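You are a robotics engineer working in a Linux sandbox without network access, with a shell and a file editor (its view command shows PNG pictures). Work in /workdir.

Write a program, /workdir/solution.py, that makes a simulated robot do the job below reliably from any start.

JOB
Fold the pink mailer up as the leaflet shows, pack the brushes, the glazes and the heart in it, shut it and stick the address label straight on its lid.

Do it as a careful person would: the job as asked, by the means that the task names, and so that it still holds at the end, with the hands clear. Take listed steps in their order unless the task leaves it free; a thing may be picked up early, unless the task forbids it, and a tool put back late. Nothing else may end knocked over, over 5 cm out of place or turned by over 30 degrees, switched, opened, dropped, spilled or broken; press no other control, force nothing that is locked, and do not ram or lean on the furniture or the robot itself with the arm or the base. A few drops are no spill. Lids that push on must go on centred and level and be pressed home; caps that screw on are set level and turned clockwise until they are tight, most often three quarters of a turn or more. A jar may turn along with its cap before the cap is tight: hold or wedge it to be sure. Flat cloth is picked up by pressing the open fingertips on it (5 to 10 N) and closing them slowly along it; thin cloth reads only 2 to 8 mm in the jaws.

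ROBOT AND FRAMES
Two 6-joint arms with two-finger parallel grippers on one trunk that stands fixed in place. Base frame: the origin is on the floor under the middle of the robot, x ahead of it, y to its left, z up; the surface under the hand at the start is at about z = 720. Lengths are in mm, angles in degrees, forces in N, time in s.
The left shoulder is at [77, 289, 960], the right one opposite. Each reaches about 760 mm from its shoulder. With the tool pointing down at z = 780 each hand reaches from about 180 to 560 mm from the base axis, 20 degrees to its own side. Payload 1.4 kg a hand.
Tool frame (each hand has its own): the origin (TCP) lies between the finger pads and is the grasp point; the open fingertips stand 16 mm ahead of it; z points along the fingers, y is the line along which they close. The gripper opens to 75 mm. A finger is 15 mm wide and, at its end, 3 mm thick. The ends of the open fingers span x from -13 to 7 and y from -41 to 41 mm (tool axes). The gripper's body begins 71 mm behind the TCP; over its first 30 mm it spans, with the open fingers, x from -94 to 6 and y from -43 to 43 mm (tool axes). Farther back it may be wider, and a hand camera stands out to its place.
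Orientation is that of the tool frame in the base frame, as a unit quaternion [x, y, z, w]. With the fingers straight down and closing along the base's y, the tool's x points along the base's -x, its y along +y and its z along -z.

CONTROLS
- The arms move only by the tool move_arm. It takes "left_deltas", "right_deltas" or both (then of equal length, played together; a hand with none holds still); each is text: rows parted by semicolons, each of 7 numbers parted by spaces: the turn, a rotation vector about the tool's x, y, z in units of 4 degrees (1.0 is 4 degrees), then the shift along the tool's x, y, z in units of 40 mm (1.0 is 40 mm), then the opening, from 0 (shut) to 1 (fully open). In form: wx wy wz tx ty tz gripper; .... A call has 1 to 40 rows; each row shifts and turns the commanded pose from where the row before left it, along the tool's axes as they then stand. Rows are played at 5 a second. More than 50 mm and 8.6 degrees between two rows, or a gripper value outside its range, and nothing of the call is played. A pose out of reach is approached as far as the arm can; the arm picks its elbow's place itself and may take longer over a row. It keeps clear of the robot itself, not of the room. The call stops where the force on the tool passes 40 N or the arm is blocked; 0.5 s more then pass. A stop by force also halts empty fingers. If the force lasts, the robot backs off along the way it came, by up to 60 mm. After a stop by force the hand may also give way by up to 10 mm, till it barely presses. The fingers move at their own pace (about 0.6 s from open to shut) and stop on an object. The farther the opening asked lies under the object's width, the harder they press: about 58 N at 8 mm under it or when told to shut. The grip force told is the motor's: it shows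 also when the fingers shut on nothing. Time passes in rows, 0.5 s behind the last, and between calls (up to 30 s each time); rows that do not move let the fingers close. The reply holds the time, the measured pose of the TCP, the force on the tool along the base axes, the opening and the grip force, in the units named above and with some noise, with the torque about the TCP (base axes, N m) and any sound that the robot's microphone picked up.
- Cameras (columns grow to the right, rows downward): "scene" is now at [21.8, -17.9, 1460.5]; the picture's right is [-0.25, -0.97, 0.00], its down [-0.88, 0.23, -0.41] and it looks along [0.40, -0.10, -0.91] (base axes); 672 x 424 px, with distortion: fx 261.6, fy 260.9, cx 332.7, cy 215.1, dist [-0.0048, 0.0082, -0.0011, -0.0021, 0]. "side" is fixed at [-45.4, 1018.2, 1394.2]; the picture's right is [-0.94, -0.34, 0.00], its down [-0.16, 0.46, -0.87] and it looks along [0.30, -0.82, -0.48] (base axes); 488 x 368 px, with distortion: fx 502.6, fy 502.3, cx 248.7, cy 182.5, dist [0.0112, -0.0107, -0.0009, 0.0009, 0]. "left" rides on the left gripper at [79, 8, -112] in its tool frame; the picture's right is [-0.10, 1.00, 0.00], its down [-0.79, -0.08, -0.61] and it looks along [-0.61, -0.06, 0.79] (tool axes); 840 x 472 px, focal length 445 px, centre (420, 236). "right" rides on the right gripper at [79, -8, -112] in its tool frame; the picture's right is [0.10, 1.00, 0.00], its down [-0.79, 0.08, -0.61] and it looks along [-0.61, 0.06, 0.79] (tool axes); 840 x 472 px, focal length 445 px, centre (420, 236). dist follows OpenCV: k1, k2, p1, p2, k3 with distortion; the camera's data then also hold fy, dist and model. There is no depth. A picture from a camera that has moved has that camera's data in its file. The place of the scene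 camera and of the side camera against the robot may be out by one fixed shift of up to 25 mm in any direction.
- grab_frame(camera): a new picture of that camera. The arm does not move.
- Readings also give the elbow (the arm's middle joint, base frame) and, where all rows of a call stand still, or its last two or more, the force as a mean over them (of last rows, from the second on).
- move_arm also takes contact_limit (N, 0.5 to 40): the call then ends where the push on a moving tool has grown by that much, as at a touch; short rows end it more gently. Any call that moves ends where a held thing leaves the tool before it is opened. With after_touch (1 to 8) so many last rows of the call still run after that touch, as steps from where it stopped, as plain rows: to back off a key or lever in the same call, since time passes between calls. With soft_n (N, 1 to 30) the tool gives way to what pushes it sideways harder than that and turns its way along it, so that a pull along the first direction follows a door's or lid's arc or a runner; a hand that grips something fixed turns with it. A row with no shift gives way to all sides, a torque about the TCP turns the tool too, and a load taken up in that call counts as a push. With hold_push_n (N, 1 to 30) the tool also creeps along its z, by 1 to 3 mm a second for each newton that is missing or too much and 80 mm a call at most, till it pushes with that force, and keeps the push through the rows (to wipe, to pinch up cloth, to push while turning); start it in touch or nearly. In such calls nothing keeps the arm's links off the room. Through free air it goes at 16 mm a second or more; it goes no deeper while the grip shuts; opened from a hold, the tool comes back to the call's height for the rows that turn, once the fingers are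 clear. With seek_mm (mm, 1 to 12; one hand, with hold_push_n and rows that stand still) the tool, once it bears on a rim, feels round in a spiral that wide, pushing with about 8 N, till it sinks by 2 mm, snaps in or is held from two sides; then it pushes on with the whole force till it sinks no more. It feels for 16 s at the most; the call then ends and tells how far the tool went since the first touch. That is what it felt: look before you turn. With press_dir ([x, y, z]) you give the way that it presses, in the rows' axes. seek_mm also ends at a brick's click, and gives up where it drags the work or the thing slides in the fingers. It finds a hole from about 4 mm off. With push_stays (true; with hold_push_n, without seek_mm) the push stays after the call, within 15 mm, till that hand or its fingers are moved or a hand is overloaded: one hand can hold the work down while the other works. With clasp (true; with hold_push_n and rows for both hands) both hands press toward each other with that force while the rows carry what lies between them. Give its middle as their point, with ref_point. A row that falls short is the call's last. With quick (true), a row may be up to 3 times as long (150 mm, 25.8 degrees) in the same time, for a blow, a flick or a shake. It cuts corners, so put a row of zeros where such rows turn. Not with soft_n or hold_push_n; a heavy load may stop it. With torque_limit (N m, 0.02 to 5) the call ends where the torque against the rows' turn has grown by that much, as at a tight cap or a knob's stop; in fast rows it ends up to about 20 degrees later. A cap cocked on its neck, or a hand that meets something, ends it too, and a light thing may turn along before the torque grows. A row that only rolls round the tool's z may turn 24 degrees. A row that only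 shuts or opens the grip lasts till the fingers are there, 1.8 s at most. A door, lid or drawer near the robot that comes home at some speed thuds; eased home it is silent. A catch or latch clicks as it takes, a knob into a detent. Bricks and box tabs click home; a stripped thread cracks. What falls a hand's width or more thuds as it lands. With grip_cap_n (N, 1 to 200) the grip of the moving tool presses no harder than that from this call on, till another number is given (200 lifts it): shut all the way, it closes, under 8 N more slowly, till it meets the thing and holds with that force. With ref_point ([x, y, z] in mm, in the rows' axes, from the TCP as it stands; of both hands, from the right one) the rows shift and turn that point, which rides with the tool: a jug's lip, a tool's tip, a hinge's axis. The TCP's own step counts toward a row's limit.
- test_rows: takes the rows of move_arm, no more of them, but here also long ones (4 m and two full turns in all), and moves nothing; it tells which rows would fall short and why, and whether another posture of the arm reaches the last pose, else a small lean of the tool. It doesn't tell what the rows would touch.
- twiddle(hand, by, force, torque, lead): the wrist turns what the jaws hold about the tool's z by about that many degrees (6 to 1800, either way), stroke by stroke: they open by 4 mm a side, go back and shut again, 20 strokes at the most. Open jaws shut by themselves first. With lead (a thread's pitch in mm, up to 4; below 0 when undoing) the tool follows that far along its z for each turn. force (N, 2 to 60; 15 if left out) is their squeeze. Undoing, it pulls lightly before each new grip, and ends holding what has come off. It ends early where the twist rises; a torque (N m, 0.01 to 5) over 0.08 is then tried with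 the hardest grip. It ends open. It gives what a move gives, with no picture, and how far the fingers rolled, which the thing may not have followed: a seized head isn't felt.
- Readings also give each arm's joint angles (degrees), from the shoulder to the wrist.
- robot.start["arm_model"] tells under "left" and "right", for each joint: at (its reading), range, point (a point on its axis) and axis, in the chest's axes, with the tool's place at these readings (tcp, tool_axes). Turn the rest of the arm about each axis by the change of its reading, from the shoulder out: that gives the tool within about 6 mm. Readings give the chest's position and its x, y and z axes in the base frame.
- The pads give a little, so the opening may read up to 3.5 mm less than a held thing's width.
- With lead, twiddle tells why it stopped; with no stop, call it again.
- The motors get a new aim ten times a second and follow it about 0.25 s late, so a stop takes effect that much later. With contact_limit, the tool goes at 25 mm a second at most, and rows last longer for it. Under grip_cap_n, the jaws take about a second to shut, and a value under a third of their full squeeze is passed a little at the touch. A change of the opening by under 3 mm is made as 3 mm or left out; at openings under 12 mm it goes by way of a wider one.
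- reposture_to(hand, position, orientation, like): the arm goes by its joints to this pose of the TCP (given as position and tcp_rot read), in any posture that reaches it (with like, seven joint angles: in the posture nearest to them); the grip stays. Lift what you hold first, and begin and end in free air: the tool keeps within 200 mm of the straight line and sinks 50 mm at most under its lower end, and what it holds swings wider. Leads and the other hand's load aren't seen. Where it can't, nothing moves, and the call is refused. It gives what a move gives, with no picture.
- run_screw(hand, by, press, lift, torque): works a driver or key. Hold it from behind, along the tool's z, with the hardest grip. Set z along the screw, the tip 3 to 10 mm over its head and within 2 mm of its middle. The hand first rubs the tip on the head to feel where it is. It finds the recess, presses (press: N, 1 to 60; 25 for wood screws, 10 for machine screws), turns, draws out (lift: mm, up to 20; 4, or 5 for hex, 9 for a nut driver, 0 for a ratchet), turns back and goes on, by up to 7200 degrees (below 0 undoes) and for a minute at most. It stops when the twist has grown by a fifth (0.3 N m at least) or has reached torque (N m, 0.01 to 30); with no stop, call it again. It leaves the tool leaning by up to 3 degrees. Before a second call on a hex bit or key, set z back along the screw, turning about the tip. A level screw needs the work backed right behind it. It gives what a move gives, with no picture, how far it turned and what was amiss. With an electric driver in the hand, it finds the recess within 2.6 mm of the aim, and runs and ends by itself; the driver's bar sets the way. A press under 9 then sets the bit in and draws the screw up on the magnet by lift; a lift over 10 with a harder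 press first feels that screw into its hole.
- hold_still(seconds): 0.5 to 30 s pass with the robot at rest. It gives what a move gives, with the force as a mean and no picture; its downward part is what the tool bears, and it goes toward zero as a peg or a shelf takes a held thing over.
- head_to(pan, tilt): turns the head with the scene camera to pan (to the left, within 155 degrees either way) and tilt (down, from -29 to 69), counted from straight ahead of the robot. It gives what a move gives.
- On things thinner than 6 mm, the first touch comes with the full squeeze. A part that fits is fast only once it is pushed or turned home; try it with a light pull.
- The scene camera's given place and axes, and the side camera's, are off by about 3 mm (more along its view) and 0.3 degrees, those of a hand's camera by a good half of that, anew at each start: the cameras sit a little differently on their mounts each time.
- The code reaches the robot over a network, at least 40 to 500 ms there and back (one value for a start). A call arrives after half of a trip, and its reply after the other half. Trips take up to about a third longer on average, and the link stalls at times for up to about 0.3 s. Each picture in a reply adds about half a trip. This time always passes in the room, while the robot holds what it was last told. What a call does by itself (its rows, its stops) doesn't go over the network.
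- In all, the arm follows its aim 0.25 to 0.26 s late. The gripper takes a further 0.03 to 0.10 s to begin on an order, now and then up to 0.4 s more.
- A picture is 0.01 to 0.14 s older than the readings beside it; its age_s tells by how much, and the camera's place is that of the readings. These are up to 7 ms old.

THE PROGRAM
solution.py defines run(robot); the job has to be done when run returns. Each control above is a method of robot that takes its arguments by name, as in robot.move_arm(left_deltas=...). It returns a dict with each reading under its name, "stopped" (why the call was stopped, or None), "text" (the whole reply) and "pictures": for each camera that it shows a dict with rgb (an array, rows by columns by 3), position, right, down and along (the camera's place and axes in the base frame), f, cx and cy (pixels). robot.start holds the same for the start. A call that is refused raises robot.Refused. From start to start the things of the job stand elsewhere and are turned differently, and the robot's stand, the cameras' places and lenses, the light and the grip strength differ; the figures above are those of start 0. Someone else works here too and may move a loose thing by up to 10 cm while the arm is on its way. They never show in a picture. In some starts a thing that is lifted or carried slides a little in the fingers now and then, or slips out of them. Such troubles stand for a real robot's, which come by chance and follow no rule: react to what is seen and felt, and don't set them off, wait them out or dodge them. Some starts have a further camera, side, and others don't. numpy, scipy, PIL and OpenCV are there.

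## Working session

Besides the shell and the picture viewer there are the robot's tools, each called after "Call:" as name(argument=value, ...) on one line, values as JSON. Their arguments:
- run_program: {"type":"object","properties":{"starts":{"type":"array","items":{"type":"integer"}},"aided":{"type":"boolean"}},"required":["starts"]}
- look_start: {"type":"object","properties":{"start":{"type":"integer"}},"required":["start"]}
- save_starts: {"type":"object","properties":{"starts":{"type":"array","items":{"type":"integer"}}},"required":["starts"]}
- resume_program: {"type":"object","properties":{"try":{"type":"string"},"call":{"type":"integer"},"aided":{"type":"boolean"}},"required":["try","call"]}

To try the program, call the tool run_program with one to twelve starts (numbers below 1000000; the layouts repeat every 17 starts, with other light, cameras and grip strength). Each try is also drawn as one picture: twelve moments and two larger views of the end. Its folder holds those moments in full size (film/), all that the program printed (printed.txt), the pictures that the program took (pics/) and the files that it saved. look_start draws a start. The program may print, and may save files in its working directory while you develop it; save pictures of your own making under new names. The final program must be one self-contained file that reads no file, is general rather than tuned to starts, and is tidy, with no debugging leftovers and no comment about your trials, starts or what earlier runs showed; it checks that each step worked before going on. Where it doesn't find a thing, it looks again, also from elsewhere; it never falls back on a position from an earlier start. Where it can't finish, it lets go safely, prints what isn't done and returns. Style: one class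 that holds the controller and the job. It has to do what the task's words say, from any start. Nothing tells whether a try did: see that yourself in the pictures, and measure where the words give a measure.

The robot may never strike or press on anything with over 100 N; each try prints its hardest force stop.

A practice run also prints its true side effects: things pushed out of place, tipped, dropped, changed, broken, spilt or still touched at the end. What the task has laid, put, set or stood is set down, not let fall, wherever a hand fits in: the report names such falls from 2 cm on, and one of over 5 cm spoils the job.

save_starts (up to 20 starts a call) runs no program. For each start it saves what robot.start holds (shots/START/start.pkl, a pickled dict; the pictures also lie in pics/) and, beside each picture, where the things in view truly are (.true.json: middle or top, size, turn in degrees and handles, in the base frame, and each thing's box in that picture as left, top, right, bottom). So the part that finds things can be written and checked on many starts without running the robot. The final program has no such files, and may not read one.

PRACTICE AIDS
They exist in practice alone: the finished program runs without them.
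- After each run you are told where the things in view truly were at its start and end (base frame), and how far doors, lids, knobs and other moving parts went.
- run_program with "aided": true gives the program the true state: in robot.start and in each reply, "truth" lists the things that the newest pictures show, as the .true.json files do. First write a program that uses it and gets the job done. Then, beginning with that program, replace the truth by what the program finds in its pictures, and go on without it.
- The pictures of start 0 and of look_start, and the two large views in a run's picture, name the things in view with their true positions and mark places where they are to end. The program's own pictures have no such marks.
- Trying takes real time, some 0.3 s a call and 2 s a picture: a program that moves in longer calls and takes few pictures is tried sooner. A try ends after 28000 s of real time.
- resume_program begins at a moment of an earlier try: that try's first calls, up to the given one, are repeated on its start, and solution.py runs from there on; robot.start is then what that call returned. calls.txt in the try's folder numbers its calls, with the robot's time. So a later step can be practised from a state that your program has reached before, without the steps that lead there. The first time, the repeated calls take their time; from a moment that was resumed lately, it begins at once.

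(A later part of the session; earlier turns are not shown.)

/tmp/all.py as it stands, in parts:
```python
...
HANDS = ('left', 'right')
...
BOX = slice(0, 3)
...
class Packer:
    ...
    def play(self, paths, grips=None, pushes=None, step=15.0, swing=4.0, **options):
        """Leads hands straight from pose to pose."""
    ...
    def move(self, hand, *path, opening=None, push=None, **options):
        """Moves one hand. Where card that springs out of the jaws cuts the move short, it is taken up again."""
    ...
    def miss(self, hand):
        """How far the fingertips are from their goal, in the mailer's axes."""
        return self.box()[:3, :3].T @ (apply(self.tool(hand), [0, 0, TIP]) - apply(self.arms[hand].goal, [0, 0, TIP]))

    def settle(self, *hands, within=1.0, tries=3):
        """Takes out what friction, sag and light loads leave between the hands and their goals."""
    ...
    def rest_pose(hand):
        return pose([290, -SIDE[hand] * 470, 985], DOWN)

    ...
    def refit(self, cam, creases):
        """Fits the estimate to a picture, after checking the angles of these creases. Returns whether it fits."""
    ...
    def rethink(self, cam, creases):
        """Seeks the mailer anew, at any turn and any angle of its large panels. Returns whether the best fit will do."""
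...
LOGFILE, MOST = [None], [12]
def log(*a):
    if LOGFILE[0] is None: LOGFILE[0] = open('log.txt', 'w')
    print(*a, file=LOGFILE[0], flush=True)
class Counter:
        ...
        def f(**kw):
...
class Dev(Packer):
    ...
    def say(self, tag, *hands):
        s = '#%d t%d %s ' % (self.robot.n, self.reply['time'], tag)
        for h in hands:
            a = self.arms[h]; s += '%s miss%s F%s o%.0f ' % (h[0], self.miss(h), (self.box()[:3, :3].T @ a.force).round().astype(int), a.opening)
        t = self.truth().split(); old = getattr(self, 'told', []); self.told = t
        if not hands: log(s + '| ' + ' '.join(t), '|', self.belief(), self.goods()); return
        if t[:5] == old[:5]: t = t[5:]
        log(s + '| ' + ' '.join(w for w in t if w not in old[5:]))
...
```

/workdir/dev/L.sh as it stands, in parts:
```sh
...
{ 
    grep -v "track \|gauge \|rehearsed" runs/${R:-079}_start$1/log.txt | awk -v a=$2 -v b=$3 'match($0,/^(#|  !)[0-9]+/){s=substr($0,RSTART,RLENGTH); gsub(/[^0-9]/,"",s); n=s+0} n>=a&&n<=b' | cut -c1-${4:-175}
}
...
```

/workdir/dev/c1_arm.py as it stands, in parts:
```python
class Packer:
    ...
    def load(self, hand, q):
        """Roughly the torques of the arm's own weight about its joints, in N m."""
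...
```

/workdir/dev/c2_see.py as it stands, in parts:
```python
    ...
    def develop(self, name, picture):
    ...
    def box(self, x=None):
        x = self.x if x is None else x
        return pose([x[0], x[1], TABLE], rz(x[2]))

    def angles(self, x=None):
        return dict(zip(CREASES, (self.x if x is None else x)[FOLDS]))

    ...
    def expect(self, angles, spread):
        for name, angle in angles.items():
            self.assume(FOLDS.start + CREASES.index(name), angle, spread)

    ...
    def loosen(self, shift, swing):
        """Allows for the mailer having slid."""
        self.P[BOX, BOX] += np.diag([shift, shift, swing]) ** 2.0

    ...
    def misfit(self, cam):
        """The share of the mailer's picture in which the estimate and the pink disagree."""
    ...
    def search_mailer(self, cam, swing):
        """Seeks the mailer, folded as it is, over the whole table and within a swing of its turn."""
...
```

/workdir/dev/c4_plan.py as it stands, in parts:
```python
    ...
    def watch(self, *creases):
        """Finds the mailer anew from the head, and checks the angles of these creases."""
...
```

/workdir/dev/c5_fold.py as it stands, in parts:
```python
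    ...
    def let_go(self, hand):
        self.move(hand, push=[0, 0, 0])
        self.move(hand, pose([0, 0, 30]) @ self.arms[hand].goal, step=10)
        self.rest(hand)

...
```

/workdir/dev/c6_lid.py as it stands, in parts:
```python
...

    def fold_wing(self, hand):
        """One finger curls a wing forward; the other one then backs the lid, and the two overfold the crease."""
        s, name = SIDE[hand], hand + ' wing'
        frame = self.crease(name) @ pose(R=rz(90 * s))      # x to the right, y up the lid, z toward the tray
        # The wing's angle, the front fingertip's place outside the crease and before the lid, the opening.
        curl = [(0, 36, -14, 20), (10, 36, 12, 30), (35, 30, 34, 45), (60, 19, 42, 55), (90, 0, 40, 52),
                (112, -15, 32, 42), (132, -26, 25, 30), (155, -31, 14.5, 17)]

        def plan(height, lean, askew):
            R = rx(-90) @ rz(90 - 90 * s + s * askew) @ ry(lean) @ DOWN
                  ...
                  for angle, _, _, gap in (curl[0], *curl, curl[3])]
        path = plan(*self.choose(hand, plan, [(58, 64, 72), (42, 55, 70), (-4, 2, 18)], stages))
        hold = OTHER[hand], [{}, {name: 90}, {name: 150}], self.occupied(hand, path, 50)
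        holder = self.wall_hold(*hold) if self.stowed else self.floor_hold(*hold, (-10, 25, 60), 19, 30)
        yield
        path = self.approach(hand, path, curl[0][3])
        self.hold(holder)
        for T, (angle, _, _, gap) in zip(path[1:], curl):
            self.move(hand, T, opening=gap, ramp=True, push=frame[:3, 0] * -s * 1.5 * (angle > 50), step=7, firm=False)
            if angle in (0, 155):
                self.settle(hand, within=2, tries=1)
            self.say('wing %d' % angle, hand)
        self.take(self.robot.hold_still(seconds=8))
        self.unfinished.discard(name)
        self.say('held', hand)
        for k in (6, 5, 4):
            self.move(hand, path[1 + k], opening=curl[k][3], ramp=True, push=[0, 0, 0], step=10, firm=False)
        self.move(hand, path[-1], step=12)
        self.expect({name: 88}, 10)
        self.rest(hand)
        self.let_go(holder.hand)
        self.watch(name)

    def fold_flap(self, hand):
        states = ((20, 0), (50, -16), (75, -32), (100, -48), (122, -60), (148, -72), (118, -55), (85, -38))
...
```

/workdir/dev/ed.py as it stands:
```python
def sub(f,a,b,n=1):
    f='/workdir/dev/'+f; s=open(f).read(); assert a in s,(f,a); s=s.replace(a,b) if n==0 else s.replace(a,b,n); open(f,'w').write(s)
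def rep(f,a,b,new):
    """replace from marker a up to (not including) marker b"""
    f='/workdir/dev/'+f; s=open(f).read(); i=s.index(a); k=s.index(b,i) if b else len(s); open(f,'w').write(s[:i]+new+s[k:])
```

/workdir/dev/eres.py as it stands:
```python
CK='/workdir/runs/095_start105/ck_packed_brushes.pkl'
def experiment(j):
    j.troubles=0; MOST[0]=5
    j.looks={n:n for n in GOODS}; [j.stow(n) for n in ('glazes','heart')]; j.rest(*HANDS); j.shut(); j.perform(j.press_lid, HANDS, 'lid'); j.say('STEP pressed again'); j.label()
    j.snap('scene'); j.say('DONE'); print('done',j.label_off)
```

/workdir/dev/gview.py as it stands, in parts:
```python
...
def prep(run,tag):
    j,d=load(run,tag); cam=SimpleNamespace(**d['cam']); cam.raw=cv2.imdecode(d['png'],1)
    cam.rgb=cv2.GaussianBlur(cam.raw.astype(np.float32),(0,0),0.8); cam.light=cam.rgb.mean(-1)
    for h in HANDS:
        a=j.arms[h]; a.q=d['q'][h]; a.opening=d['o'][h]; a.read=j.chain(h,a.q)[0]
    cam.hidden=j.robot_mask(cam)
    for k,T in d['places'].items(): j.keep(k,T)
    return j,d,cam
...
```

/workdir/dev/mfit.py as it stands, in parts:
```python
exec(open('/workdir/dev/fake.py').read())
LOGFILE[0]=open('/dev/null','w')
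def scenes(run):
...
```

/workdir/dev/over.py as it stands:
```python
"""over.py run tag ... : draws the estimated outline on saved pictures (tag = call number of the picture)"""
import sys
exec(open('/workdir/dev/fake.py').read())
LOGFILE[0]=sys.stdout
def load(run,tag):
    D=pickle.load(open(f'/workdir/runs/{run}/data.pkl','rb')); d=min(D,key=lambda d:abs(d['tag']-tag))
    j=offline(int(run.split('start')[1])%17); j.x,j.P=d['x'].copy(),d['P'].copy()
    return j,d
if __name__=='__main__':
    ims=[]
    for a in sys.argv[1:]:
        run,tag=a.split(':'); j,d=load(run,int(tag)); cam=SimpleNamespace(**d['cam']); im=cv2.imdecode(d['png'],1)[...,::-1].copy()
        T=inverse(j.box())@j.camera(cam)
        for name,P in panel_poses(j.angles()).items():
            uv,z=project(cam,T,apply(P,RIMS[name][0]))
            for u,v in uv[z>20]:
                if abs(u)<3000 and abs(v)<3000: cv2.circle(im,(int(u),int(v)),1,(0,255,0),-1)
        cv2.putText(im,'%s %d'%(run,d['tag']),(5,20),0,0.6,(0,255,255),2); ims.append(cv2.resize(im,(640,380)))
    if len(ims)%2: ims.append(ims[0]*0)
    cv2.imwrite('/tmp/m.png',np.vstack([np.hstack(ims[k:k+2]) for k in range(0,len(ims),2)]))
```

```bash
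cd /workdir; cat dev/res.sh; cat dev/mk.sh; cat dev/e51.py; sed -n 1,200p dev/c7_pack.py | head -150
```

```text
#!/bin/bash
# res.sh <ck file> [most troubles] [python body]
cd /workdir; body=${3:-"j.fold(); j.fill(); j.shut(); j.label()"}
cat > dev/eres.py <<F
CK='$(realpath $1)'
def experiment(j):
    j.troubles=0; MOST[0]=${2:-3}
    $body
    j.snap('scene'); j.say('DONE'); print('done',j.label_off)
F
bash dev/mk.sh eres.py; python3 -c "
import pickle; from types import SimpleNamespace
print('call',pickle.load(open('$1','rb'))[0])"
#!/bin/bash
cd /workdir/dev; cat c[0-9]_*.py harness.py $1 > ../solution.py; python3 -m py_compile ../solution.py
CK=None
def experiment(j):
    j.survey(); j.say('surveyed'); j.mark('cal')
    pickle.dump(dict(things=j.things,places=j.places,edge=j.edge,x=j.x),open('world.pkl','wb'))
    T=j.robot.truth
    if T:
        m=T['pink mailer']; G=j.box()@inverse(pose([*m['centre'][:2],720],rz(m['yaw'])))
        for n,k in (('brushes','brushes'),('glazes','glazes'),('heart','heart'),('board','goods board'),('label','address label')):
            if k in T:
                t=T[k]; log('ERR',n,difference(j.places[n],G@pose([*t['centre'][:2],t['foot_top_z'][1]],rz(t['yaw']-90*(n=='heart'))))[[0,1,2,5]])
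    log('edge',j.edge,'leaflet',j.places['leaflet'][:3,3],{h:j.things[h+' furniture'].T[1,3] for h in HANDS})
    j.fold(); j.fill(); j.shut(); j.label(); j.snap('scene'); j.say('DONE'); print('done',j.label_off)

    # ------------------------------------------------------------ packing

    def lies_behind(self, name, line):
        """Whether a thing was last seen in the tray, behind a line and clear of where the wings come down."""
        if name not in self.stowed:
            return False
        good = self.good(name)
        outline = disc(good.length / 2) if name == 'heart' else oblong(good.length, good.width - 2)
        X, Y, _ = apply(self.stowed[name], np.c_[outline, 0 * outline[:, 0]]).T
        return np.abs(X).max() < 86 and line < Y.min() and Y.max() < 64

    def seek_neighbours(self, cam, name, reach, swing):
        for other in GOODS:
            if other != name and other in self.things and distance(self.things[other], self.places[name][:3, 3]) < 90:
                self.seek(cam, other, reach, swing)

    def find(self, hand, name):
        """Seeks a thing that is not where it was, with a hand's camera: first where the head sees its like."""
        self.rest(hand)
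        last, tray = self.place_of(name)[:3, 3], self.box()[:3, 3]
        points = [last, tray, (last + tray) / 2, *(last + rz(angle) @ [110, 0, 0] for angle in (0, 120, 240))]
        if self.seek(self.watch(), name, 330, 180):
            points.insert(0, self.places[name][:3, 3])
        for point in points:
            with suppress(Failed):
                cam = self.look_down(hand, point, OVERVIEW)
                if self.refit(cam, ()) and self.seek(cam, name, 130, 180, point):
                    return self.seek_neighbours(cam, name, 95, 48)
        self.keep(name, pose(last, self.places[name][:3, :3]))
        raise Failed(f'the {name} cannot be found')

    @staticmethod
    def grip_on(good, lean, roll, flip):
        """The tool's pose in the frame of a thing's top, with the fingertips just above what it lies on."""
        grip = pose([good.handle, 0, 0], rx(roll) @ rz(180 * (flip > 0)) @ ry(-lean) @ DOWN) @ pose([1, 0, 6 - TIP])
        tips = apply(grip, [(x, y * (good.width / 2 + 5), TIP) for x in (-4, 7) for y in (-1, 1)])
        return pose([0, 0, 3.5 - good.height - tips[:, 2].min()]) @ grip

    def wide_for(self, name):
        """The opening with which the fingers come down over a thing."""
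        return min(self.good(name).width + (12 if name in self.stowed else 22), 75)

    def all_but(self, name):
        return [block(self.box(), 200, 122, 0, 65), *(solid for key, solid in self.things.items() if key != name)]

    def finger_room(self, name, T):
        """How far the open fingers stay from other things when they come down round a thing at this pose."""
        good, half = self.good(name), self.wide_for(name) / 2 + 2
        spots = apply(T, [(good.handle + x, y, 9 - good.height) for x in (-10, 10) for y in (-half, half)])
        return min(distance(solid, spots).min() for solid in self.all_but(name))

    def crowded(self, name):
        return name not in self.stowed and self.finger_room(name, self.places[name]) < 4

    def draw_out(self, hand, name):
        """Draws a thing away from what it lies against, with the fingertips pressed on its top."""
        start = self.places[name]
        ends = [start @ pose(way) for way in ((0, 28, 0), (0, -28, 0), (28, 0, 0), (-28, 0, 0))]
        end = max(ends, key=lambda T: self.finger_room(name, T))

        def plan(twist, forward, leftward):
            first, last = (self.standing(tilted(forward, leftward, twist), apply(T, [14, 0, 0])) for T in (start, end))
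            return [pose([0, 0, 30]) @ first, first, last]

        ranges = [(-180, 0, 180), (-30, 10, 50), (-40, 0, 40)]
        above, first, last = plan(*self.choose(hand, plan, ranges, [dict(opening=0, ignore=GOODS)] * 3))
        self.go(hand, above, 0)
        self.move(hand, pose([0, 0, 6]) @ first, step=8)
        self.settle(hand, tries=2)
        self.move(hand, first, push=[0, 0, -5], step=3)
        self.say('on top', hand)
        self.move(hand, last, push=3 * unit((last - first)[:3, 3]) - [0, 0, 5], step=3)
        self.say('drawn', hand)
        self.move(hand, pose([0, 0, 30]) @ last, push=[0, 0, 0], step=6)
        self.keep(name, end)

    def carry_plan(self, hand, name, target, lean, ranges, merit=None, first=0):
        """The grip on a thing, and its next place, that suit both the picking up and, from stage 3, the setting down."""
        good, wide, start = self.good(name), self.wide_for(name), self.place_of(name)

        def plan(*values):
            grip = self.grip_on(good, *values[:3])
            A, B = start @ grip, target(*values[3:]) @ grip
            return [A @ VIEW, pose([0, 0, 30]) @ A, A, pose([0, 0, 85]) @ B, B][first:]

        stages = [dict(opening=wide), dict(opening=wide, ignore=[name]),
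                  dict(opening=wide, touch='all', ignore=[name, 'board', 'floor']),
                  dict(opening=good.width), dict(opening=good.width + 7, touch='all', ignore=['floor', name])]
        ranges = [(-45, 15, lean), (-good.roll, 0, good.roll), (-1, 0, 1), *ranges]
        values = self.choose(hand, plan, ranges, stages[first:], merit, jumps=(0, -1))
        self.planned = self.box()
        return self.grip_on(good, *values[:3]), target(*values[3:])

    def pack_plan(self, hand, name, first=0):
        """How a thing is carried into the tray."""
        good, row = self.good(name), GOODS[name].row
        if name == 'heart':
            row += np.clip(self.stowed['glazes'][1, 3] - GOODS['glazes'].end + 1, -5, 0)

        def target(around):
            return self.box() @ pose([0, row, CARD + good.height], rz(good.yaw + 180 * (around > 0)))

        return self.carry_plan(hand, name, target, 45, [(-1, 0, 1)], first=first)

    def fetch_plan(self, hand, name):
        """How a thing is carried to a free and handy place on the table."""
        good = self.good(name)
        solids = self.all_but(name)
        rim = rim_points(oblong(good.length, good.width), 10)[0] - [0, 0, good.height - 3]

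        def target(x, y, yaw):
            return pose([x, -SIDE[hand] * y, TABLE + good.height], rz(yaw))

        def merit(*values):
            points = apply(target(*values[3:]), rim)
            return min(points[:, 0].min() - self.edge, *(distance(solid, points).min() - 15 for solid in solids)) / 25

        return self.carry_plan(hand, name, target, 65, [(350, 420, 500), (60, 220, 460), (-180, 0, 180)], merit)

    def next_carry(self, hand, name, enough):
        """The way into the tray or, if no grip suits both that and where a thing lies, to a handier place."""
        self.room = 9.0
        with suppress(Failed):
            plan = self.pack_plan(hand, name)
            if self.room > enough:
                return plan
        return self.fetch_plan(hand, name)

    def reach_for(self, hand, name, enough):
        """Brings the open fingers down round a thing that the hand's camera sees. Returns the grip and the next place."""
        higher = 0.0
        for _ in range(6):
            if self.crowded(name):
                self.draw_out(hand, name)
            grip, place = self.next_carry(hand, name, enough)
            planned = self.place_of(name)
            self.go(hand, planned @ grip @ VIEW, self.wide_for(name))
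            cam = self.shot(hand)
            if not self.seek(cam, name, 35, 18):
                raise Failed(f'the {name} had moved')
            self.seek_neighbours(cam, name, 45, 18)
            if np.abs(difference(self.places[name], planned)).max() < 14 and not self.crowded(name):
                T = pose([0, 0, higher]) @ self.places[name] @ grip
                self.move(hand, pose([0, 0, 24]) @ T, step=10)
                self.settle(hand, tries=2)
                self.move(hand, T, step=6)
                if self.miss(hand)[2] < 4:
                    return grip, place
                self.say('blocked', hand)
```

```bash
cd /workdir; grep -n "def " dev/c2_see.py | head -60; sed -n '/def gauge/,/def look(/p' dev/c2_see.py | head -120; sed -n '/def perform/,$p' dev/c4_plan.py; cat dev/fake.py | head -80
```

```text
3:    def shot(self, name):
9:    def develop(self, name, picture):
24:    def allow_for_glare(self, cam):
32:    def camera(self, cam, x=None):
39:    def robot_mask(self, cam):
63:    def box(self, x=None):
67:    def angles(self, x=None):
70:    def assume(self, index, value, spread):
76:    def expect(self, angles, spread):
80:    def bent(self, name, peak):
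84:    def loosen(self, shift, swing):
88:    def silhouette(self, cam, T, poses):
98:    def outline(self, cam, T, poses):
117:    def pink_edges(cam, uv, n, reach):
131:    def track(self, cam, rounds=9):
156:    def track_near(self, cam):
167:    def outline_slopes(self, cam, x):
169:        def view(x):
190:    def top_view(self, cam, image, frame, half, scale, height=0.0):
199:    def votes(cam):
203:    def misfit(self, cam):
213:    def search_mailer(self, cam, swing):
232:    def gauge(self, cam, name):
248:    def paint(look, yaw, scale, slant, ground):
253:        def fill(canvas, outline, colour, shift=0.0):
265:    def screens(self, name):
274:    def match(self, cam, look, frame, reach, yaws, scale, ground):
286:        def shades(rgb):
290:        def sums(image, template):
312:    def locate(self, cam, look, frame, reach, swing, ground):
320:    def good(self, name, look=None):
326:    def keep(self, name, T):
342:    def find_things(self, cam):
372:    def place_of(self, name):
376:    def over_tray(self, point):
379:    def ground(self, point):
385:    def looks_white(self, cam, T):
390:    def seek(self, cam, name, reach, swing, centre=None):
    def gauge(self, cam, name):
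        """Corrects a crease's angle if another one fits the pink in a picture better. Returns whether it did."""
        T, votes, folds = inverse(self.box()) @ self.camera(cam), self.votes(cam), self.angles()
        angles = np.arange(*SPANS.get(name.split()[-1], (0, 111)), 4.0)
        fit = np.array([(votes * self.silhouette(cam, T, panel_poses({**folds, name: a}))).sum() for a in angles])
        panel = 2500 * (cam.fx / np.linalg.norm(T[:3, 3])) ** 2
        likely = angles[fit >= fit.max() - 15 - 0.2 * min(np.ptp(fit), panel)]
        self.note('gauge', name, 'expected %.0f' % folds[name], 'likely', likely[[0, -1]], 'range %.0f' % np.ptp(fit))
        wrong = np.abs(likely - folds[name]).min() > 4
        if wrong:
            self.expect({name: angles[fit.argmax()]}, 6)
        return wrong

    # ------------------------------------------------------------ finding the other things

    @staticmethod
    def paint(look, yaw, scale, slant, ground):
        """A thing as it is redrawn from above, and the area to compare. `slant` is where its sides show."""
        size = int(np.linalg.norm(look[0], axis=1).max() / scale) + 1
        image, area = np.full((2 * size + 1, 2 * size + 1, 3), ground, np.uint8), np.zeros((2 * size + 1,) * 2, np.uint8)

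        def fill(canvas, outline, colour, shift=0.0):
            corners = (outline @ rz(yaw)[:2, :2].T + shift) / scale + size
            cv2.fillPoly(canvas, [np.round(corners * 16).astype(np.int32)], colour, cv2.LINE_8, 4)

        fill(area, look[0], 1)
        for outline, colour, height in look[1:]:
            for depth in np.arange(0, height, scale):
                fill(image, outline, np.multiply(colour, 0.6 if sum(colour) > 200 else 0.8).tolist(), slant * depth)
        for outline, colour, _ in look[1:]:
            fill(image, outline, colour)
        return cv2.GaussianBlur(image.astype(np.float32), (0, 0), 0.8), area.astype(np.float32)

    def screens(self, name):
        """The outlines of what may hide one of the goods or be taken for it: the panels, and the goods packed before it."""
        for panel, T in panel_poses(self.angles()).items():
            yield apply(self.box() @ T, [(*corner, 0) for corner in PANELS[panel][3]])
        for other in list(GOODS)[:list(GOODS).index(name)]:
            if other in self.stowed:
                corners = oblong(self.good(other).length, self.good(other).width)
                yield apply(self.place_of(other), [(*corner, 0) for corner in corners])

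    def match(self, cam, look, frame, reach, yaws, scale, ground):
        """The best likeness of a thing whose top lies in the plane of a frame, and its pose there."""
        name, eye = look.split()[-1], apply(inverse(frame), self.camera(cam)[:3, 3])
        half = (np.linalg.norm(LOOKS[look][0], axis=1).max() // scale + 1 + np.ceil(np.divide(reach, scale))) * scale
        seen = np.float32(self.top_view(cam, 1 - cam.hidden, frame, half, scale) > 0.99)
        for p in self.screens(name) if name in GOODS else ():
            p = apply(inverse(frame), p)
            if p[:, 2].max() > -8:
                high = np.clip(p[:, 2:], 0, 0.9 * eye[2])
                corners = (p + (p - eye) * high / (eye[2] - high))[:, :2]
                cv2.fillPoly(seen, [np.round((corners + half) / scale).astype(np.int32)], 0)

        def shades(rgb):
            """The box of brushes is glossy, so only its hue counts."""
            return 128 * (rgb + 8) / (rgb.mean(-1, keepdims=True) + 8) if name == 'brushes' else rgb

        def sums(image, template):
            return cv2.matchTemplate(image, template, cv2.TM_CCORR).astype(float)

        view = (shades(self.top_view(cam, cam.rgb, frame, half, scale)) - 128) * seen[..., None]
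        channels, squares, best = cv2.split(view), (view ** 2).sum(-1), (-1.0, frame)
        for yaw in yaws:
            image, area = self.paint(LOOKS[look], yaw, scale, eye[:2] / eye[2], ground)
            image = (shades(image) - shades(image)[area > 0].mean(0)) * area[..., None]
            count = np.maximum(sums(seen, area), 1)
            view_sum = np.array([sums(channel, area) for channel in channels])
            image_sum = np.array([sums(seen, channel) for channel in cv2.split(image)])
            both = sums(view, image) - (view_sum * image_sum).sum(0) / count
            view_spread = sums(squares, area) - (view_sum ** 2).sum(0) / count
            image_spread = sums(seen, (image ** 2).sum(-1)) - (image_sum ** 2).sum(0) / count
            whole = (image ** 2).sum()
            score = both / np.sqrt(np.maximum(view_spread, 0.15 * whole) * np.maximum(image_spread, 0.7 * whole))
            v, u = np.unravel_index(score.argmax(), score.shape)
            if score[v, u] > best[0]:
                shift = (np.array([u, v]) - (np.array(score.shape[::-1]) - 1) / 2) * scale
                best = (score[v, u], frame @ pose([*shift, 0], rz(yaw)))
        return best

    def locate(self, cam, look, frame, reach, swing, ground):
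        """Seeks a thing within a reach and a swing of a frame, coarsely and then finely."""
        fine = np.linalg.norm(self.camera(cam)[:3, 3] - frame[:3, 3]) / cam.fx * 0.7
        coarse = max(np.ptp(LOOKS[look][0], axis=0).min() / 24, 1.4 * fine)
        frame = self.match(cam, look, frame, np.multiply(reach, (1, 1)), np.arange(-swing, swing + 1, 6), coarse, ground)[1]
        frame = self.match(cam, look, frame, (2 * coarse,) * 2, np.arange(-6, 6.1, 2), (coarse * fine) ** 0.5, ground)[1]
        return self.match(cam, look, frame, (coarse,) * 2, np.arange(-1.5, 1.6, 0.5), fine, ground)

    def good(self, name, look=None):
        """The measures of one of the goods, as it lies or as it would with a look."""
        good = GOODS[name]
        width, height = OVERTURNED[name].get(look or self.looks[name], (good.width, good.height))
        return SimpleNamespace(**{**vars(good), 'width': width, 'height': height})

    def keep(self, name, T):
        """Notes where the top of a thing is, and the room that it takes up."""
        self.places[name] = T
        self.stowed.pop(name, None)
        if name in GOODS and self.over_tray(T[:3, 3]):
            self.stowed[name] = inverse(self.box()) @ T
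            self.things.pop(name, None)
        elif name in GOODS:
            good = self.good(name)
            self.things[name] = block(T, good.length, good.width, -good.height, 0)
        elif name == 'leaflet':
            self.things[name] = prism(T @ pose(R=rx(-25)), oblong(440, 300, 150), -200, 310)
        else:
            self.things[name] = prism(T, *{'board': (oblong(174, 244), -BOARD, 0), 'label': (oblong(56, 82), -4, 3),
                                           'feeder': (oblong(124, 122, 45), -FEEDER, 0)}[name])

    def find_things(self, cam):
        """Finds the furnishings, the board, the goods and the feeder in a picture of the whole table."""
        view = self.top_view(cam, cam.rgb * (1 - cam.hidden[..., None]), pose([550, 0, TABLE]), (350, 900), 5.0)
        x, y, light = np.arange(200, 901, 5), np.arange(-900, 901, 5), view.mean(-1)
        green = (view[..., 1] - view[..., 0]) / (light + 8)
        middle, far = np.abs(y) < 450, x > 450
        green -= np.percentile(green[np.outer(middle, far & (x < 700)) & (light > 60)], 75)
        table, wood = (green > -0.09) & (light > 60), (green < -0.19) & (view[..., 2] < 0.9 * view[..., 1])
        off = (table[middle].sum(0) < 0.15 * wood[middle].sum(0)) & (x < 450)
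        self.edge = x[off].max(initial=0) + 5
    def perform(self, make_step, hands, wish, enough=0.65):
        """Does a step with one of these hands, after sliding the mailer to a better place if it is cramped."""
        here, best = self.x[BOX].copy(), SimpleNamespace(room=0.1, step=None)
        elsewhere = self.free_ways(hands, wish) if self.handles() else ()
        for k, (hand, way) in enumerate(chain([(hand, [here]) for hand in hands], islice(elsewhere, 26))):
            step, least = make_step(hand), best.room + 0.1 * (best.step is not None)
            room, drag = self.rehearse(step, way[-1], least), None
            if room > 0 and len(way) > 1:
                drag = next((d for d in (self.drag(way, *handle) for handle in self.handles())
                             if self.rehearse(d, here, 0.4) > 0), None)
            self.note('rehearsed', wish, hand, way[-1], '%.2f' % room, drag is not None)
            if room > 0 and (drag or len(way) == 1):
                best = SimpleNamespace(room=room, step=step, hand=hand, place=way[-1], drag=drag)
            if best.room >= enough - 0.04 * max(k - 4, 0):
                break
        if best.step is None:
            raise Failed('there is no place on the table that leaves room for the hands')
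        if best.drag:
            self.planned = self.box()
            next(best.drag, None)
            if np.abs((self.x[BOX] - best.place) / (12, 12, 5)).max() > 1:
                raise Failed('the mailer did not follow')
        self.planned = self.box(best.place)
        next(best.step, None)
        self.apart, self.aloof = APART, ALOOF

    def shifted(self, path):
        """Planned poses, carried over to where the mailer is now."""
        return [self.box() @ inverse(self.planned) @ T for T in path]

    def approach(self, hand, path, opening):
        """Goes to the first pose of a planned path, and corrects the path by what the hand's camera sees there."""
        self.go(hand, self.shifted(path)[0], opening)
        self.loosen(1, 0.4)
        cam = self.shot(hand)
        if not self.track_near(cam) and self.misfit(cam) > (0.16 if self.stowed or len(self.arms[hand].cargo) else 0.04):
            raise Failed('the mailer is not where it was')
        return self.shifted(path)
"""offline stand-in robot: ideal kinematics, no physics; for syntax/planner checks"""
import pickle,json,glob,sys,time,os
exec(compile(''.join(open(f).read() for f in sorted(glob.glob('/workdir/dev/c[0-9]_*.py')))+open('/workdir/dev/harness.py').read(),'/tmp/all.py','exec'))
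open('/tmp/all.py','w').write(''.join(open(f).read() for f in sorted(glob.glob('/workdir/dev/c[0-9]_*.py')))+open('/workdir/dev/harness.py').read())
class Fake:
    Refused=RuntimeError
    def __init__(s,n):
        s.start=pickle.load(open(f'/workdir/shots/{n}/start.pkl','rb')); s.r=dict(s.start); s.j=Packer(s); s.rows=0; s.width={h:0 for h in HANDS}
        s.T={h:s.j.arms[h].read for h in HANDS}; s.things={}
        for f in glob.glob(f'/workdir/shots/{n}/pics/*.true.json'):
            for t in json.load(open(f))['things']: s.things[t['name']]=t
    def move_arm(s,**k):
        n=0
        for h in HANDS:
            if h+'_deltas' in k:
                rows=k[h+'_deltas'].split(';'); n=len(rows)
                for row in rows:
                    v=np.array(row.split(),float); assert np.linalg.norm(v[:3])*4<8.6 and np.linalg.norm(v[3:6])*40<50
                    s.T[h]=s.T[h]@pose(v[3:6]*40,turn(v[:3]*4))
                q=s.j.solve(h,s.T[h])[0]
                s.r.update({h+'_joint angles':list(np.insert(q,2,0)),h+'_position':s.T[h][:3,3],h+'_tcp_rot':Rotation.from_matrix(s.T[h][:3,:3]).as_quat(),h+'_opening':max(v[6]*75,s.width[h])})
        s.r.update(stopped=None,text='',time=s.r['time']+n*0.2+0.9); return dict(s.r)
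    def hold_still(s,**k): return dict(s.r)
    def head_to(s,**k): return dict(s.r)
    def grab_frame(s,**k): return {}
class Dry(Dev):
    KEEP=False
    def shot(s,n): return None
    def realign(s,h): pass
    def settle(s,*a,**k): pass
    def track(s,c,**k): return True
    def track_near(s,c): return True
    def gauge(s,*a): return False
    def misfit(s,c): return 0 if c is None else Packer.misfit(s,c)
    def heave(s,g): return True
    def overfold_front(s,h):
        g=super().overfold_front(h); next(g); yield; s.holding(h,2.5,next,g,None)
    def say(s,tag,*h):
        if tag.startswith('STEP'): log(tag,'t%d'%s.reply['time'],'cpu %d'%(time.process_time()-s.t0),s.x[:3])
    def lab(s,*a): pass
    def mark(s,n): pass
    def pry(s,g): return True
    def seat(s,h): s.clicks=2
    def miss(s,h): return np.zeros(3)
    def seek(s,cam,name,*a): s.keep(name,s.place_of(name)); return True
    def spot_label_old(s,h):
        p=s.places['label'][:3,3]; s.look(h,p,0.25*unit((p-s.arms[h].base)*[1,1,0])-[0,0,1],(130,170,260))
    def locate(s,cam,name,frame,*a): return 1.0*(a[:2]!=(12,12)),frame
    def holding(s,h,w,f,*a):
        s.robot.r.width[h]=w
        try: return f(*a)
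        finally: s.robot.r.width[h]=0
    def pinch(s,h,n,p): return s.holding(h,2.5,super().pinch,h,n,p)
    def roll(s,h):
        g=super().roll(h); next(g); yield; s.holding(h,10,next,g,None)
    def pack(s,h,n):
        g=super().pack(h,n); next(g); yield; s.holding(h,GOODS[n].width,next,g,None)
    def survey(j):
        T=j.robot.r.things; j.play({h:[j.rest_pose(h)] for h in HANDS}); t=T['pink mailer']
        j.x[:3]=*t['centre'][:2],t['yaw']
        if j.WORLD: j.things,j.places,j.edge=j.WORLD['things'],j.WORLD['places'],j.WORLD['edge']; j.x=j.WORLD['x']
def offline(n):
    j=Dry.make(Fake(n)); j.t0=time.process_time(); f=f'/workdir/dev/worlds/{n}.pkl'
    j.WORLD=pickle.load(open(f,'rb')) if os.path.exists(f) else None
    return j
def restored(ck):
    n=int(re.search(r'start(\d+)',ck)[1])%17; j=offline(n); d=pickle.load(open(ck,'rb'))[2]; j.__dict__.update(d)
    for h in HANDS: j.robot.r.T[h]=j.arms[h].command
    LOGFILE[0]=sys.stdout; j.WHY=1
    return j
```

```bash
cd /workdir; grep -n "SPANS" dev/c*.py; sed -n '/def watch/,/def survey/p' dev/c[2-4]_*.py | head -90; cat dev/gview.py | head -50; sed -n '/def refit/,/^    def [a-z_]*(self/p' dev/c[2-4]_*.py
```

```text
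dev/c0_head.py:228:SPANS = {'back': (0, 93), 'outer': (0, 90), 'inner': (0, 125), 'lid': (-58, 91)}     # the angles that creases may have
dev/c2_see.py:235:        angles = np.arange(*SPANS.get(name.split()[-1], (0, 111)), 4.0)
dev/c4_plan.py:214:        guesses = [{name: angle} for name in ('back', 'lid') if name in creases for angle in np.linspace(*SPANS[name], 7)]
    def watch(self, *creases):
        """Finds the mailer anew from the head, and checks the angles of these creases."""
        for pan in (0, 15, -15):
            if pan:
                self.take(self.robot.head_to(pan=pan, tilt=62))
            cam = self.shot('scene')
            if (self.refit(cam, creases) and self.misfit(cam) < 0.15) or self.rethink(cam, creases):
                self.say('watched')
                return cam
        raise Failed('the mailer is not to be seen')

    def survey(self):
"""gview.py name run:call ... : top view round the true place of a thing, with the mask"""
import sys
exec(open('/workdir/dev/over.py').read().split("if __name__")[0])
TR={'glazes':'glaze','brushes':'brush','heart':'heart'}
def prep(run,tag):
    j,d=load(run,tag); cam=SimpleNamespace(**d['cam']); cam.raw=cv2.imdecode(d['png'],1)
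    cam.rgb=cv2.GaussianBlur(cam.raw.astype(np.float32),(0,0),0.8); cam.light=cam.rgb.mean(-1)
    for h in HANDS:
        a=j.arms[h]; a.q=d['q'][h]; a.opening=d['o'][h]; a.read=j.chain(h,a.q)[0]
    cam.hidden=j.robot_mask(cam)
    for k,T in d['places'].items(): j.keep(k,T)
    return j,d,cam
if __name__=='__main__':
    name=sys.argv[1]; ims=[]
    for a in sys.argv[2:]:
        run,tag=a.split(':'); j,d,cam=prep(run,int(tag))
        frame=j.place_of(name); half=(110,60); scale=0.5
        v=j.top_view(cam,cam.rgb,frame,half,scale); seen=np.float32(j.top_view(cam,1-cam.hidden,frame,half,scale)>0.99)
        eye=apply(inverse(frame),j.camera(cam)[:3,3])
        for p in j.screens(name):
            p=apply(inverse(frame),p)
            if p[:,2].max()>-8:
                high=np.clip(p[:,2:],0,0.9*eye[2]); c=(p+(p-eye)*high/(eye[2]-high))[:,:2]
                cv2.fillPoly(seen,[np.round((c+half)/scale).astype(np.int32)],0)
        v=v*(0.45+0.55*seen[...,None]); v[seen==0,1]+=40
        print(a,d['tag'],cam.name,eye.round(),list(j.stowed))
        ims.append(np.clip(v,0,255).astype(np.uint8)[...,::-1])
    while len(ims)%3: ims.append(ims[0]*0)
    cv2.imwrite('/tmp/m.png',np.vstack([np.hstack(ims[k:k+3]) for k in range(0,len(ims),3)]))
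    def refit(self, cam, creases):
        """Fits the estimate to a picture, after checking the angles of these creases. Returns whether it fits."""
        self.loosen(3, 1.5)
        x, P = self.x.copy(), self.P.copy()
        found = self.track(cam) or (cam.name == 'scene' and self.search_mailer(cam, 45) and self.track(cam))
        for _ in range(3):
            if not sum(self.gauge(cam, name) for name in creases):
                break
            gauged = {name: self.angles()[name] for name in creases}
            self.x[BOX.stop:], self.P = x[BOX.stop:], P.copy()
            self.x[BOX] = self.x[BOX] if cam.name == 'scene' else x[BOX]
            self.loosen(5, 2)
            self.expect(gauged, 6)
            found = self.track(cam)
        return found

    def rethink(self, cam, creases):
```

```bash
cd /workdir; python3 - <<'E'
from PIL import Image
import glob
fs=sorted(glob.glob('runs/099_start140/pics/*_scene.png'))
print([f.split('/')[-1][:3] for f in fs][-40:])
im=Image.open('runs/099_start140/pics/541_scene.png'); im.resize((1344,848)).save('/tmp/m.png')
E
```

```text
['335', '351', '364', '399', '415', '461', '486', '513', '541', '627', '650', '655', '656', '676', '677', '710', '711', '725', '726', '743', '744', '762', '763', '780', '781', '798', '799', '815', '816', '833', '834', '851', '852', '869', '870', '887', '888', '905', '906', '923']
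```

View /tmp/m.png

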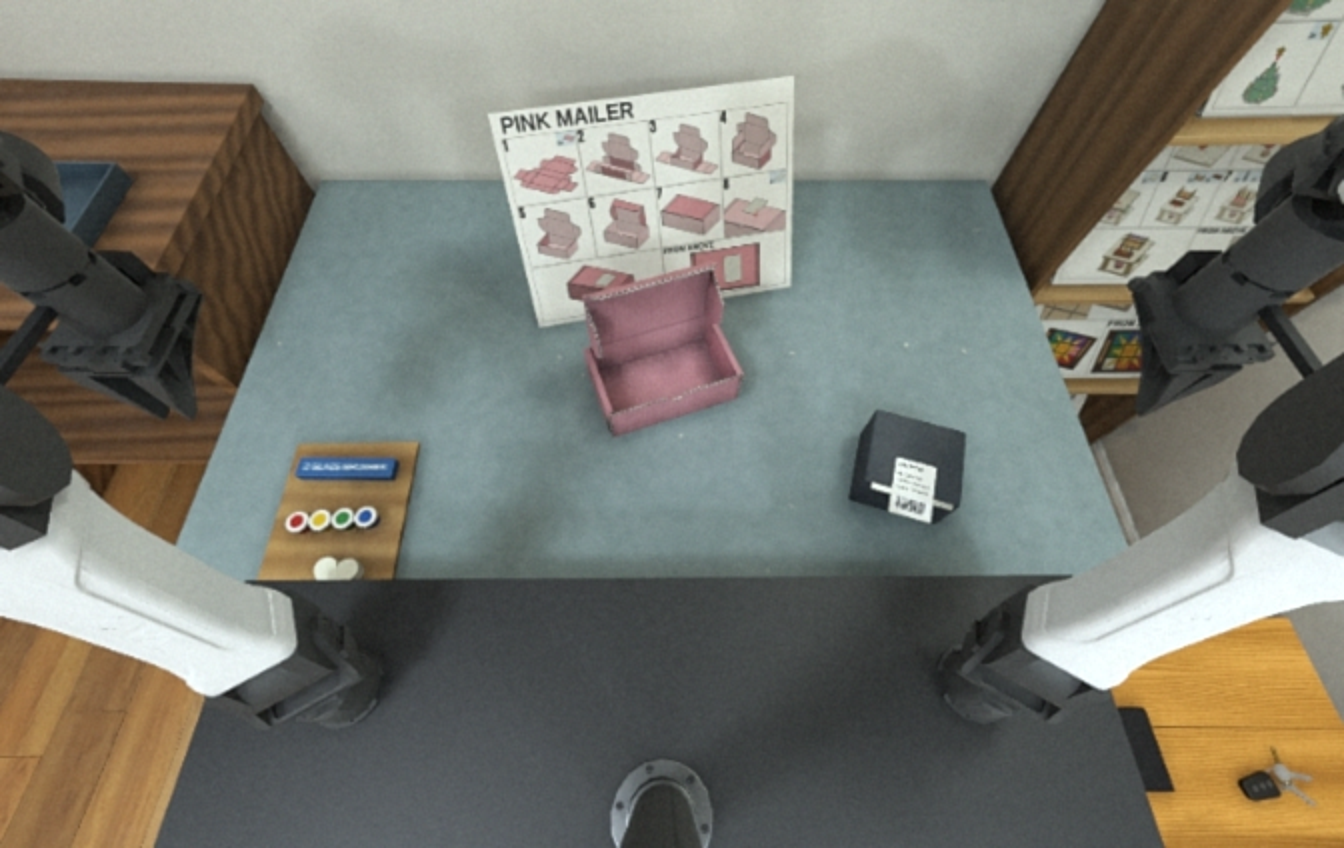

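```bash
cd /workdir/dev; cat > /tmp/p1.py <<'E'
from ed import *
sub('c6_lid.py','''            self.move(hand, T, opening=gap, ramp=True, push=frame[:3, 0] * -s * 1.5 * (angle > 50), step=7, firm=False)
            if angle in (0, 155):
                self.settle(hand, within=2, tries=1)
''','''            self.move(hand, T, opening=gap, ramp=True, push=-1.5 * s * frame[:3, 0] if angle > 120 else None,
                      step=7, firm=False)
            if angle in (0, 155):
                self.settle(hand, within=2, tries=1)
            elif 30 < angle < 100:
                self.push_on(hand)
''')
sub('c6_lid.py','''    def fold_wing(self, hand):
''','''    def push_on(self, hand):
        """Pushes on, level, where a crease holds the fingers back: they would slide in toward it and lose their lever."""
        for _ in range(2):
            lag = -self.box()[:3, :3] @ self.miss(hand) * [1, 1, 0]
            if np.linalg.norm(lag) > 4:
                push = self.arms[hand].push + 0.3 * lag
                self.move(hand, push=push * min(1, 6 / np.linalg.norm(push)), firm=False)
                self.say('pushed on', hand)

    def fold_wing(self, hand):
''')
sub('c5_fold.py','''        self.let_go(holder.hand)
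        self.watch(name)

    def fold_front_ear''','''        self.let_go(holder.hand)
        self.watch(*rests)

    def fold_front_ear''')
E
PYTHONPATH=. python3 /tmp/p1.py; sed -n 1,40p over.py; sed -n '/def rethink/,/def watch/p' c4_plan.py; sed -n 1,62p c2_see.py | head -24; grep -n "unfinished" c*.py
```

```text
"""over.py run tag ... : draws the estimated outline on saved pictures (tag = call number of the picture)"""
import sys
exec(open('/workdir/dev/fake.py').read())
LOGFILE[0]=sys.stdout
def load(run,tag):
    D=pickle.load(open(f'/workdir/runs/{run}/data.pkl','rb')); d=min(D,key=lambda d:abs(d['tag']-tag))
    j=offline(int(run.split('start')[1])%17); j.x,j.P=d['x'].copy(),d['P'].copy()
    return j,d
if __name__=='__main__':
    ims=[]
    for a in sys.argv[1:]:
        run,tag=a.split(':'); j,d=load(run,int(tag)); cam=SimpleNamespace(**d['cam']); im=cv2.imdecode(d['png'],1)[...,::-1].copy()
        T=inverse(j.box())@j.camera(cam)
        for name,P in panel_poses(j.angles()).items():
            uv,z=project(cam,T,apply(P,RIMS[name][0]))
            for u,v in uv[z>20]:
                if abs(u)<3000 and abs(v)<3000: cv2.circle(im,(int(u),int(v)),1,(0,255,0),-1)
        cv2.putText(im,'%s %d'%(run,d['tag']),(5,20),0,0.6,(0,255,255),2); ims.append(cv2.resize(im,(640,380)))
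    if len(ims)%2: ims.append(ims[0]*0)
    cv2.imwrite('/tmp/m.png',np.vstack([np.hstack(ims[k:k+2]) for k in range(0,len(ims),2)]))
    def rethink(self, cam, creases):
        """Seeks the mailer anew, at any turn and any angle of its large panels. Returns whether the best fit will do."""
        x, P = self.x, self.P
        fits = [(self.misfit(cam) - 0.04, x, P)]
        guesses = [{name: angle} for name in ('back', 'lid') if name in creases for angle in np.linspace(*SPANS[name], 7)]
        for guess in ({}, *guesses):
            self.x, self.P = x.copy(), P.copy()
            self.expect(guess, 10)
            if self.search_mailer(cam, 45 if guess else 180) and self.refit(cam, creases):
                fits.append((self.misfit(cam), self.x, self.P))
        misfit, self.x, self.P = min(fits, key=lambda fit: fit[0])
        self.note('rethought', ['%.2f' % fit[0] for fit in fits])
        return misfit < 0.25

    def watch(self, *creases):
    # ------------------------------------------------------------ pictures

    def shot(self, name):
        """A new picture, with its camera's data and the measures of colour that are used."""
        reply = self.robot.grab_frame(camera=name)
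        self.clicks += reply.get('text', '').count('click')
        return self.develop(name, reply['pictures'][name])

    def develop(self, name, picture):
        R = Rotation.from_matrix(np.array([picture[k] for k in ('right', 'down', 'along')]).T).as_matrix()
        rgb = cv2.GaussianBlur(picture['rgb'].astype(np.float32), (0, 0), 0.8)
        light = rgb.mean(-1)
        cam = SimpleNamespace(
            name=name, told=pose(picture['position'], R), fx=picture['f'], fy=picture.get('fy', picture['f']),
            cx=picture['cx'], cy=picture['cy'], dist=picture.get('dist'), raw=picture['rgb'], rgb=rgb,
            light=light, pink=(rgb[..., 0] + rgb[..., 2] - 2 * rgb[..., 1]) / (light + 8))
        if name in HANDS:
            arm = self.arms[name]
            cam.q, cam.way, cam.load = arm.q, arm.way, self.load(name, arm.q)
        cam.hidden = self.robot_mask(cam)
        self.allow_for_glare(cam)
        return cam

    def allow_for_glare(self, cam):
c1_arm.py:17:        self.unfinished = set()             # the creases whose bending was broken off
c5_fold.py:359:        self.unfinished.add(name)
c5_fold.py:362:            self.move(hand, T, step=8, swing=6, firm=name in self.unfinished)
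c5_fold.py:367:                self.unfinished.discard(name)
c6_lid.py:45:        self.unfinished.discard(name)
c6_lid.py:107:                self.unfinished |= {side + ' wing' for side in HANDS}
c9_job.py:34:            return [hand for hand, name in creases.items() if self.angles()[name] < least or name in self.unfinished]
```

```bash
cd /workdir; cat > dev/tlid.py <<'E'
import sys
exec(open('/workdir/dev/gview.py').read().split("if __name__=='__main__':\n    name")[0])
LOGFILE[0]=open('/dev/null','w')
def check(j,cam,tag):
    j.expect({'flap':81,'lid':-32},5)
    ok=j.refit(cam,['flap','lid']); m=j.misfit(cam); a=j.angles(); s='%s ok=%s misfit %.2f flap %.0f lid %.0f back %.0f'%(tag,ok,m,a['flap'],a['lid'],a['back'])
    if not(ok and m<0.15):
        j.rethink(cam,['flap','lid']); a=j.angles(); s+=' -> rethought %.2f flap %.0f lid %.0f'%(j.misfit(cam),a['flap'],a['lid'])
    print(s,flush=True)
if sys.argv[1]=='dev':
  for r in sorted(glob.glob('/workdir/runs/09[05]_*')):
    L=[l for l in open(r+'/log.txt') if 'STEP bending the flap' in l] if os.path.exists(r+'/log.txt') else []
    for l in L:
        try: j,d,cam=prep(os.path.basename(r),int(l.split()[0][1:]))
        except Exception as e: print(r,e); continue
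        check(j,cam,os.path.basename(r)+' '+cam.name+' true '+' '.join(re.findall(r' ([LT]-?\d+)',l.split('| off')[0])))
else:
    j,d=load('095_start106',600)
    for f in sys.argv[1:]:
        x=j.x.copy(); P=j.P.copy()
        pic=json.load(open(f.replace('.png','.json'))); pic=pic.get('camera',pic) if isinstance(pic.get('camera'),dict) else pic
        pic['rgb']=cv2.imread(f)[...,::-1].copy()
        for h in HANDS: j.play({h:[j.rest_pose(h)]})
        j.x[BOX.stop:]=x[BOX.stop:]; cam=j.develop('scene',pic)
        j.expect({'flap':50,'lid':-10},5); j.search_mailer(cam,180); j.loosen(3,2)
        check(j,cam,f[-34:]); j.x,j.P=x,P
E
(python3 dev/tlid.py dev > /tmp/a.txt 2>&1 &  python3 dev/tlid.py runs/099_start140/pics/541_scene.png > /tmp/b.txt 2>&1; wait); cat /tmp/a.txt /tmp/b.txt | tail -40
```

```text
Traceback (most recent call last):
  File "/workdir/dev/tlid.py", line 16, in <module>
    check(j,cam,os.path.basename(r)+' '+cam.name+' true '+' '.join(re.findall(r' ([LT]-?\d+)',l.split('| off')[0])))
    ~~~~~^^^^^^^^^^^^^^^^^^^^^^^^^^^^^^^^^^^^^^^^^^^^^^^^^^^^^^^^^^^^^^^^^^^^^^^^^^^^^^^^^^^^^^^^^^^^^^^^^^^^^^^^^^^
  File "/workdir/dev/tlid.py", line 6, in check
    ok=j.refit(cam,['flap','lid']); m=j.misfit(cam); a=j.angles(); s='%s ok=%s misfit %.2f flap %.0f lid %.0f back %.0f'%(tag,ok,m,a['flap'],a['lid'],a['back'])
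                                      ~~~~~~~~^^^^^
  File "<string>", line 34, in misfit
  File "/tmp/all.py", line 681, in misfit
    T, votes = inverse(self.box()) @ self.camera(cam), self.votes(cam)
                                                       ~~~~~~~~~~^^^^^
  File "/tmp/all.py", line 677, in votes
    return np.float32(np.where(cam.pink > 0.17, 1.0, np.where(cam.light > 60, -1.0, 0.0)) * (1 - cam.hidden))
                               ^^^^^^^^
AttributeError: 'types.SimpleNamespace' object has no attribute 'pink'
ns/099_start140/pics/541_scene.png ok=True misfit 0.18 flap 81 lid -32 back 89 -> rethought 0.11 flap 81 lid -8
```

```bash
cd /workdir; python3 - <<'E'
s=open('dev/tlid.py').read()
s=s.replace("def check(j,cam,tag):\n","for n in ('track','track_near','gauge','misfit'): setattr(Dry,n,getattr(Packer,n))\ndef check(j,cam,tag):\n    cam.pink=(cam.rgb[...,0]+cam.rgb[...,2]-2*cam.rgb[...,1])/(cam.light+8)\n")
open('dev/tlid.py','w').write(s)
E
(python3 dev/tlid.py dev > /tmp/a.txt 2>&1 &  python3 dev/tlid.py runs/099_start140/pics/541_scene.png > /tmp/b.txt 2>&1; wait); cat /tmp/a.txt /tmp/b.txt | tail -40
```

```text
095_start100 scene true L-30 T79 ok=True misfit 0.02 flap 79 lid -30 back 89
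095_start101 scene true L-32 T81 ok=True misfit 0.04 flap 81 lid -33 back 89
095_start105 scene true L-33 T82 ok=True misfit 0.04 flap 81 lid -37 back 89
095_start106 scene true L-32 T81 ok=True misfit 0.00 flap 80 lid -32 back 89
095_start108 scene true L-32 T81 ok=True misfit 0.01 flap 85 lid -34 back 89
095_start93 scene true L-31 T80 ok=True misfit 0.00 flap 79 lid -31 back 88
095_start94 scene true L-30 T79 ok=True misfit 0.01 flap 81 lid -30 back 88
095_start95 scene true L-32 T81 ok=True misfit 0.03 flap 81 lid -31 back 88
095_start96 scene true L-28 T79 ok=True misfit 0.00 flap 79 lid -31 back 90
095_start97 scene true L-30 T79 ok=True misfit 0.02 flap 80 lid -30 back 88
095_start98 scene true L-28 T78 ok=True misfit 0.13 flap 80 lid -29 back 89
095_start99 scene true L-31 T80 ok=True misfit 0.03 flap 84 lid -32 back 89
ns/099_start140/pics/541_scene.png ok=True misfit 0.09 flap 82 lid 3 back 89
```

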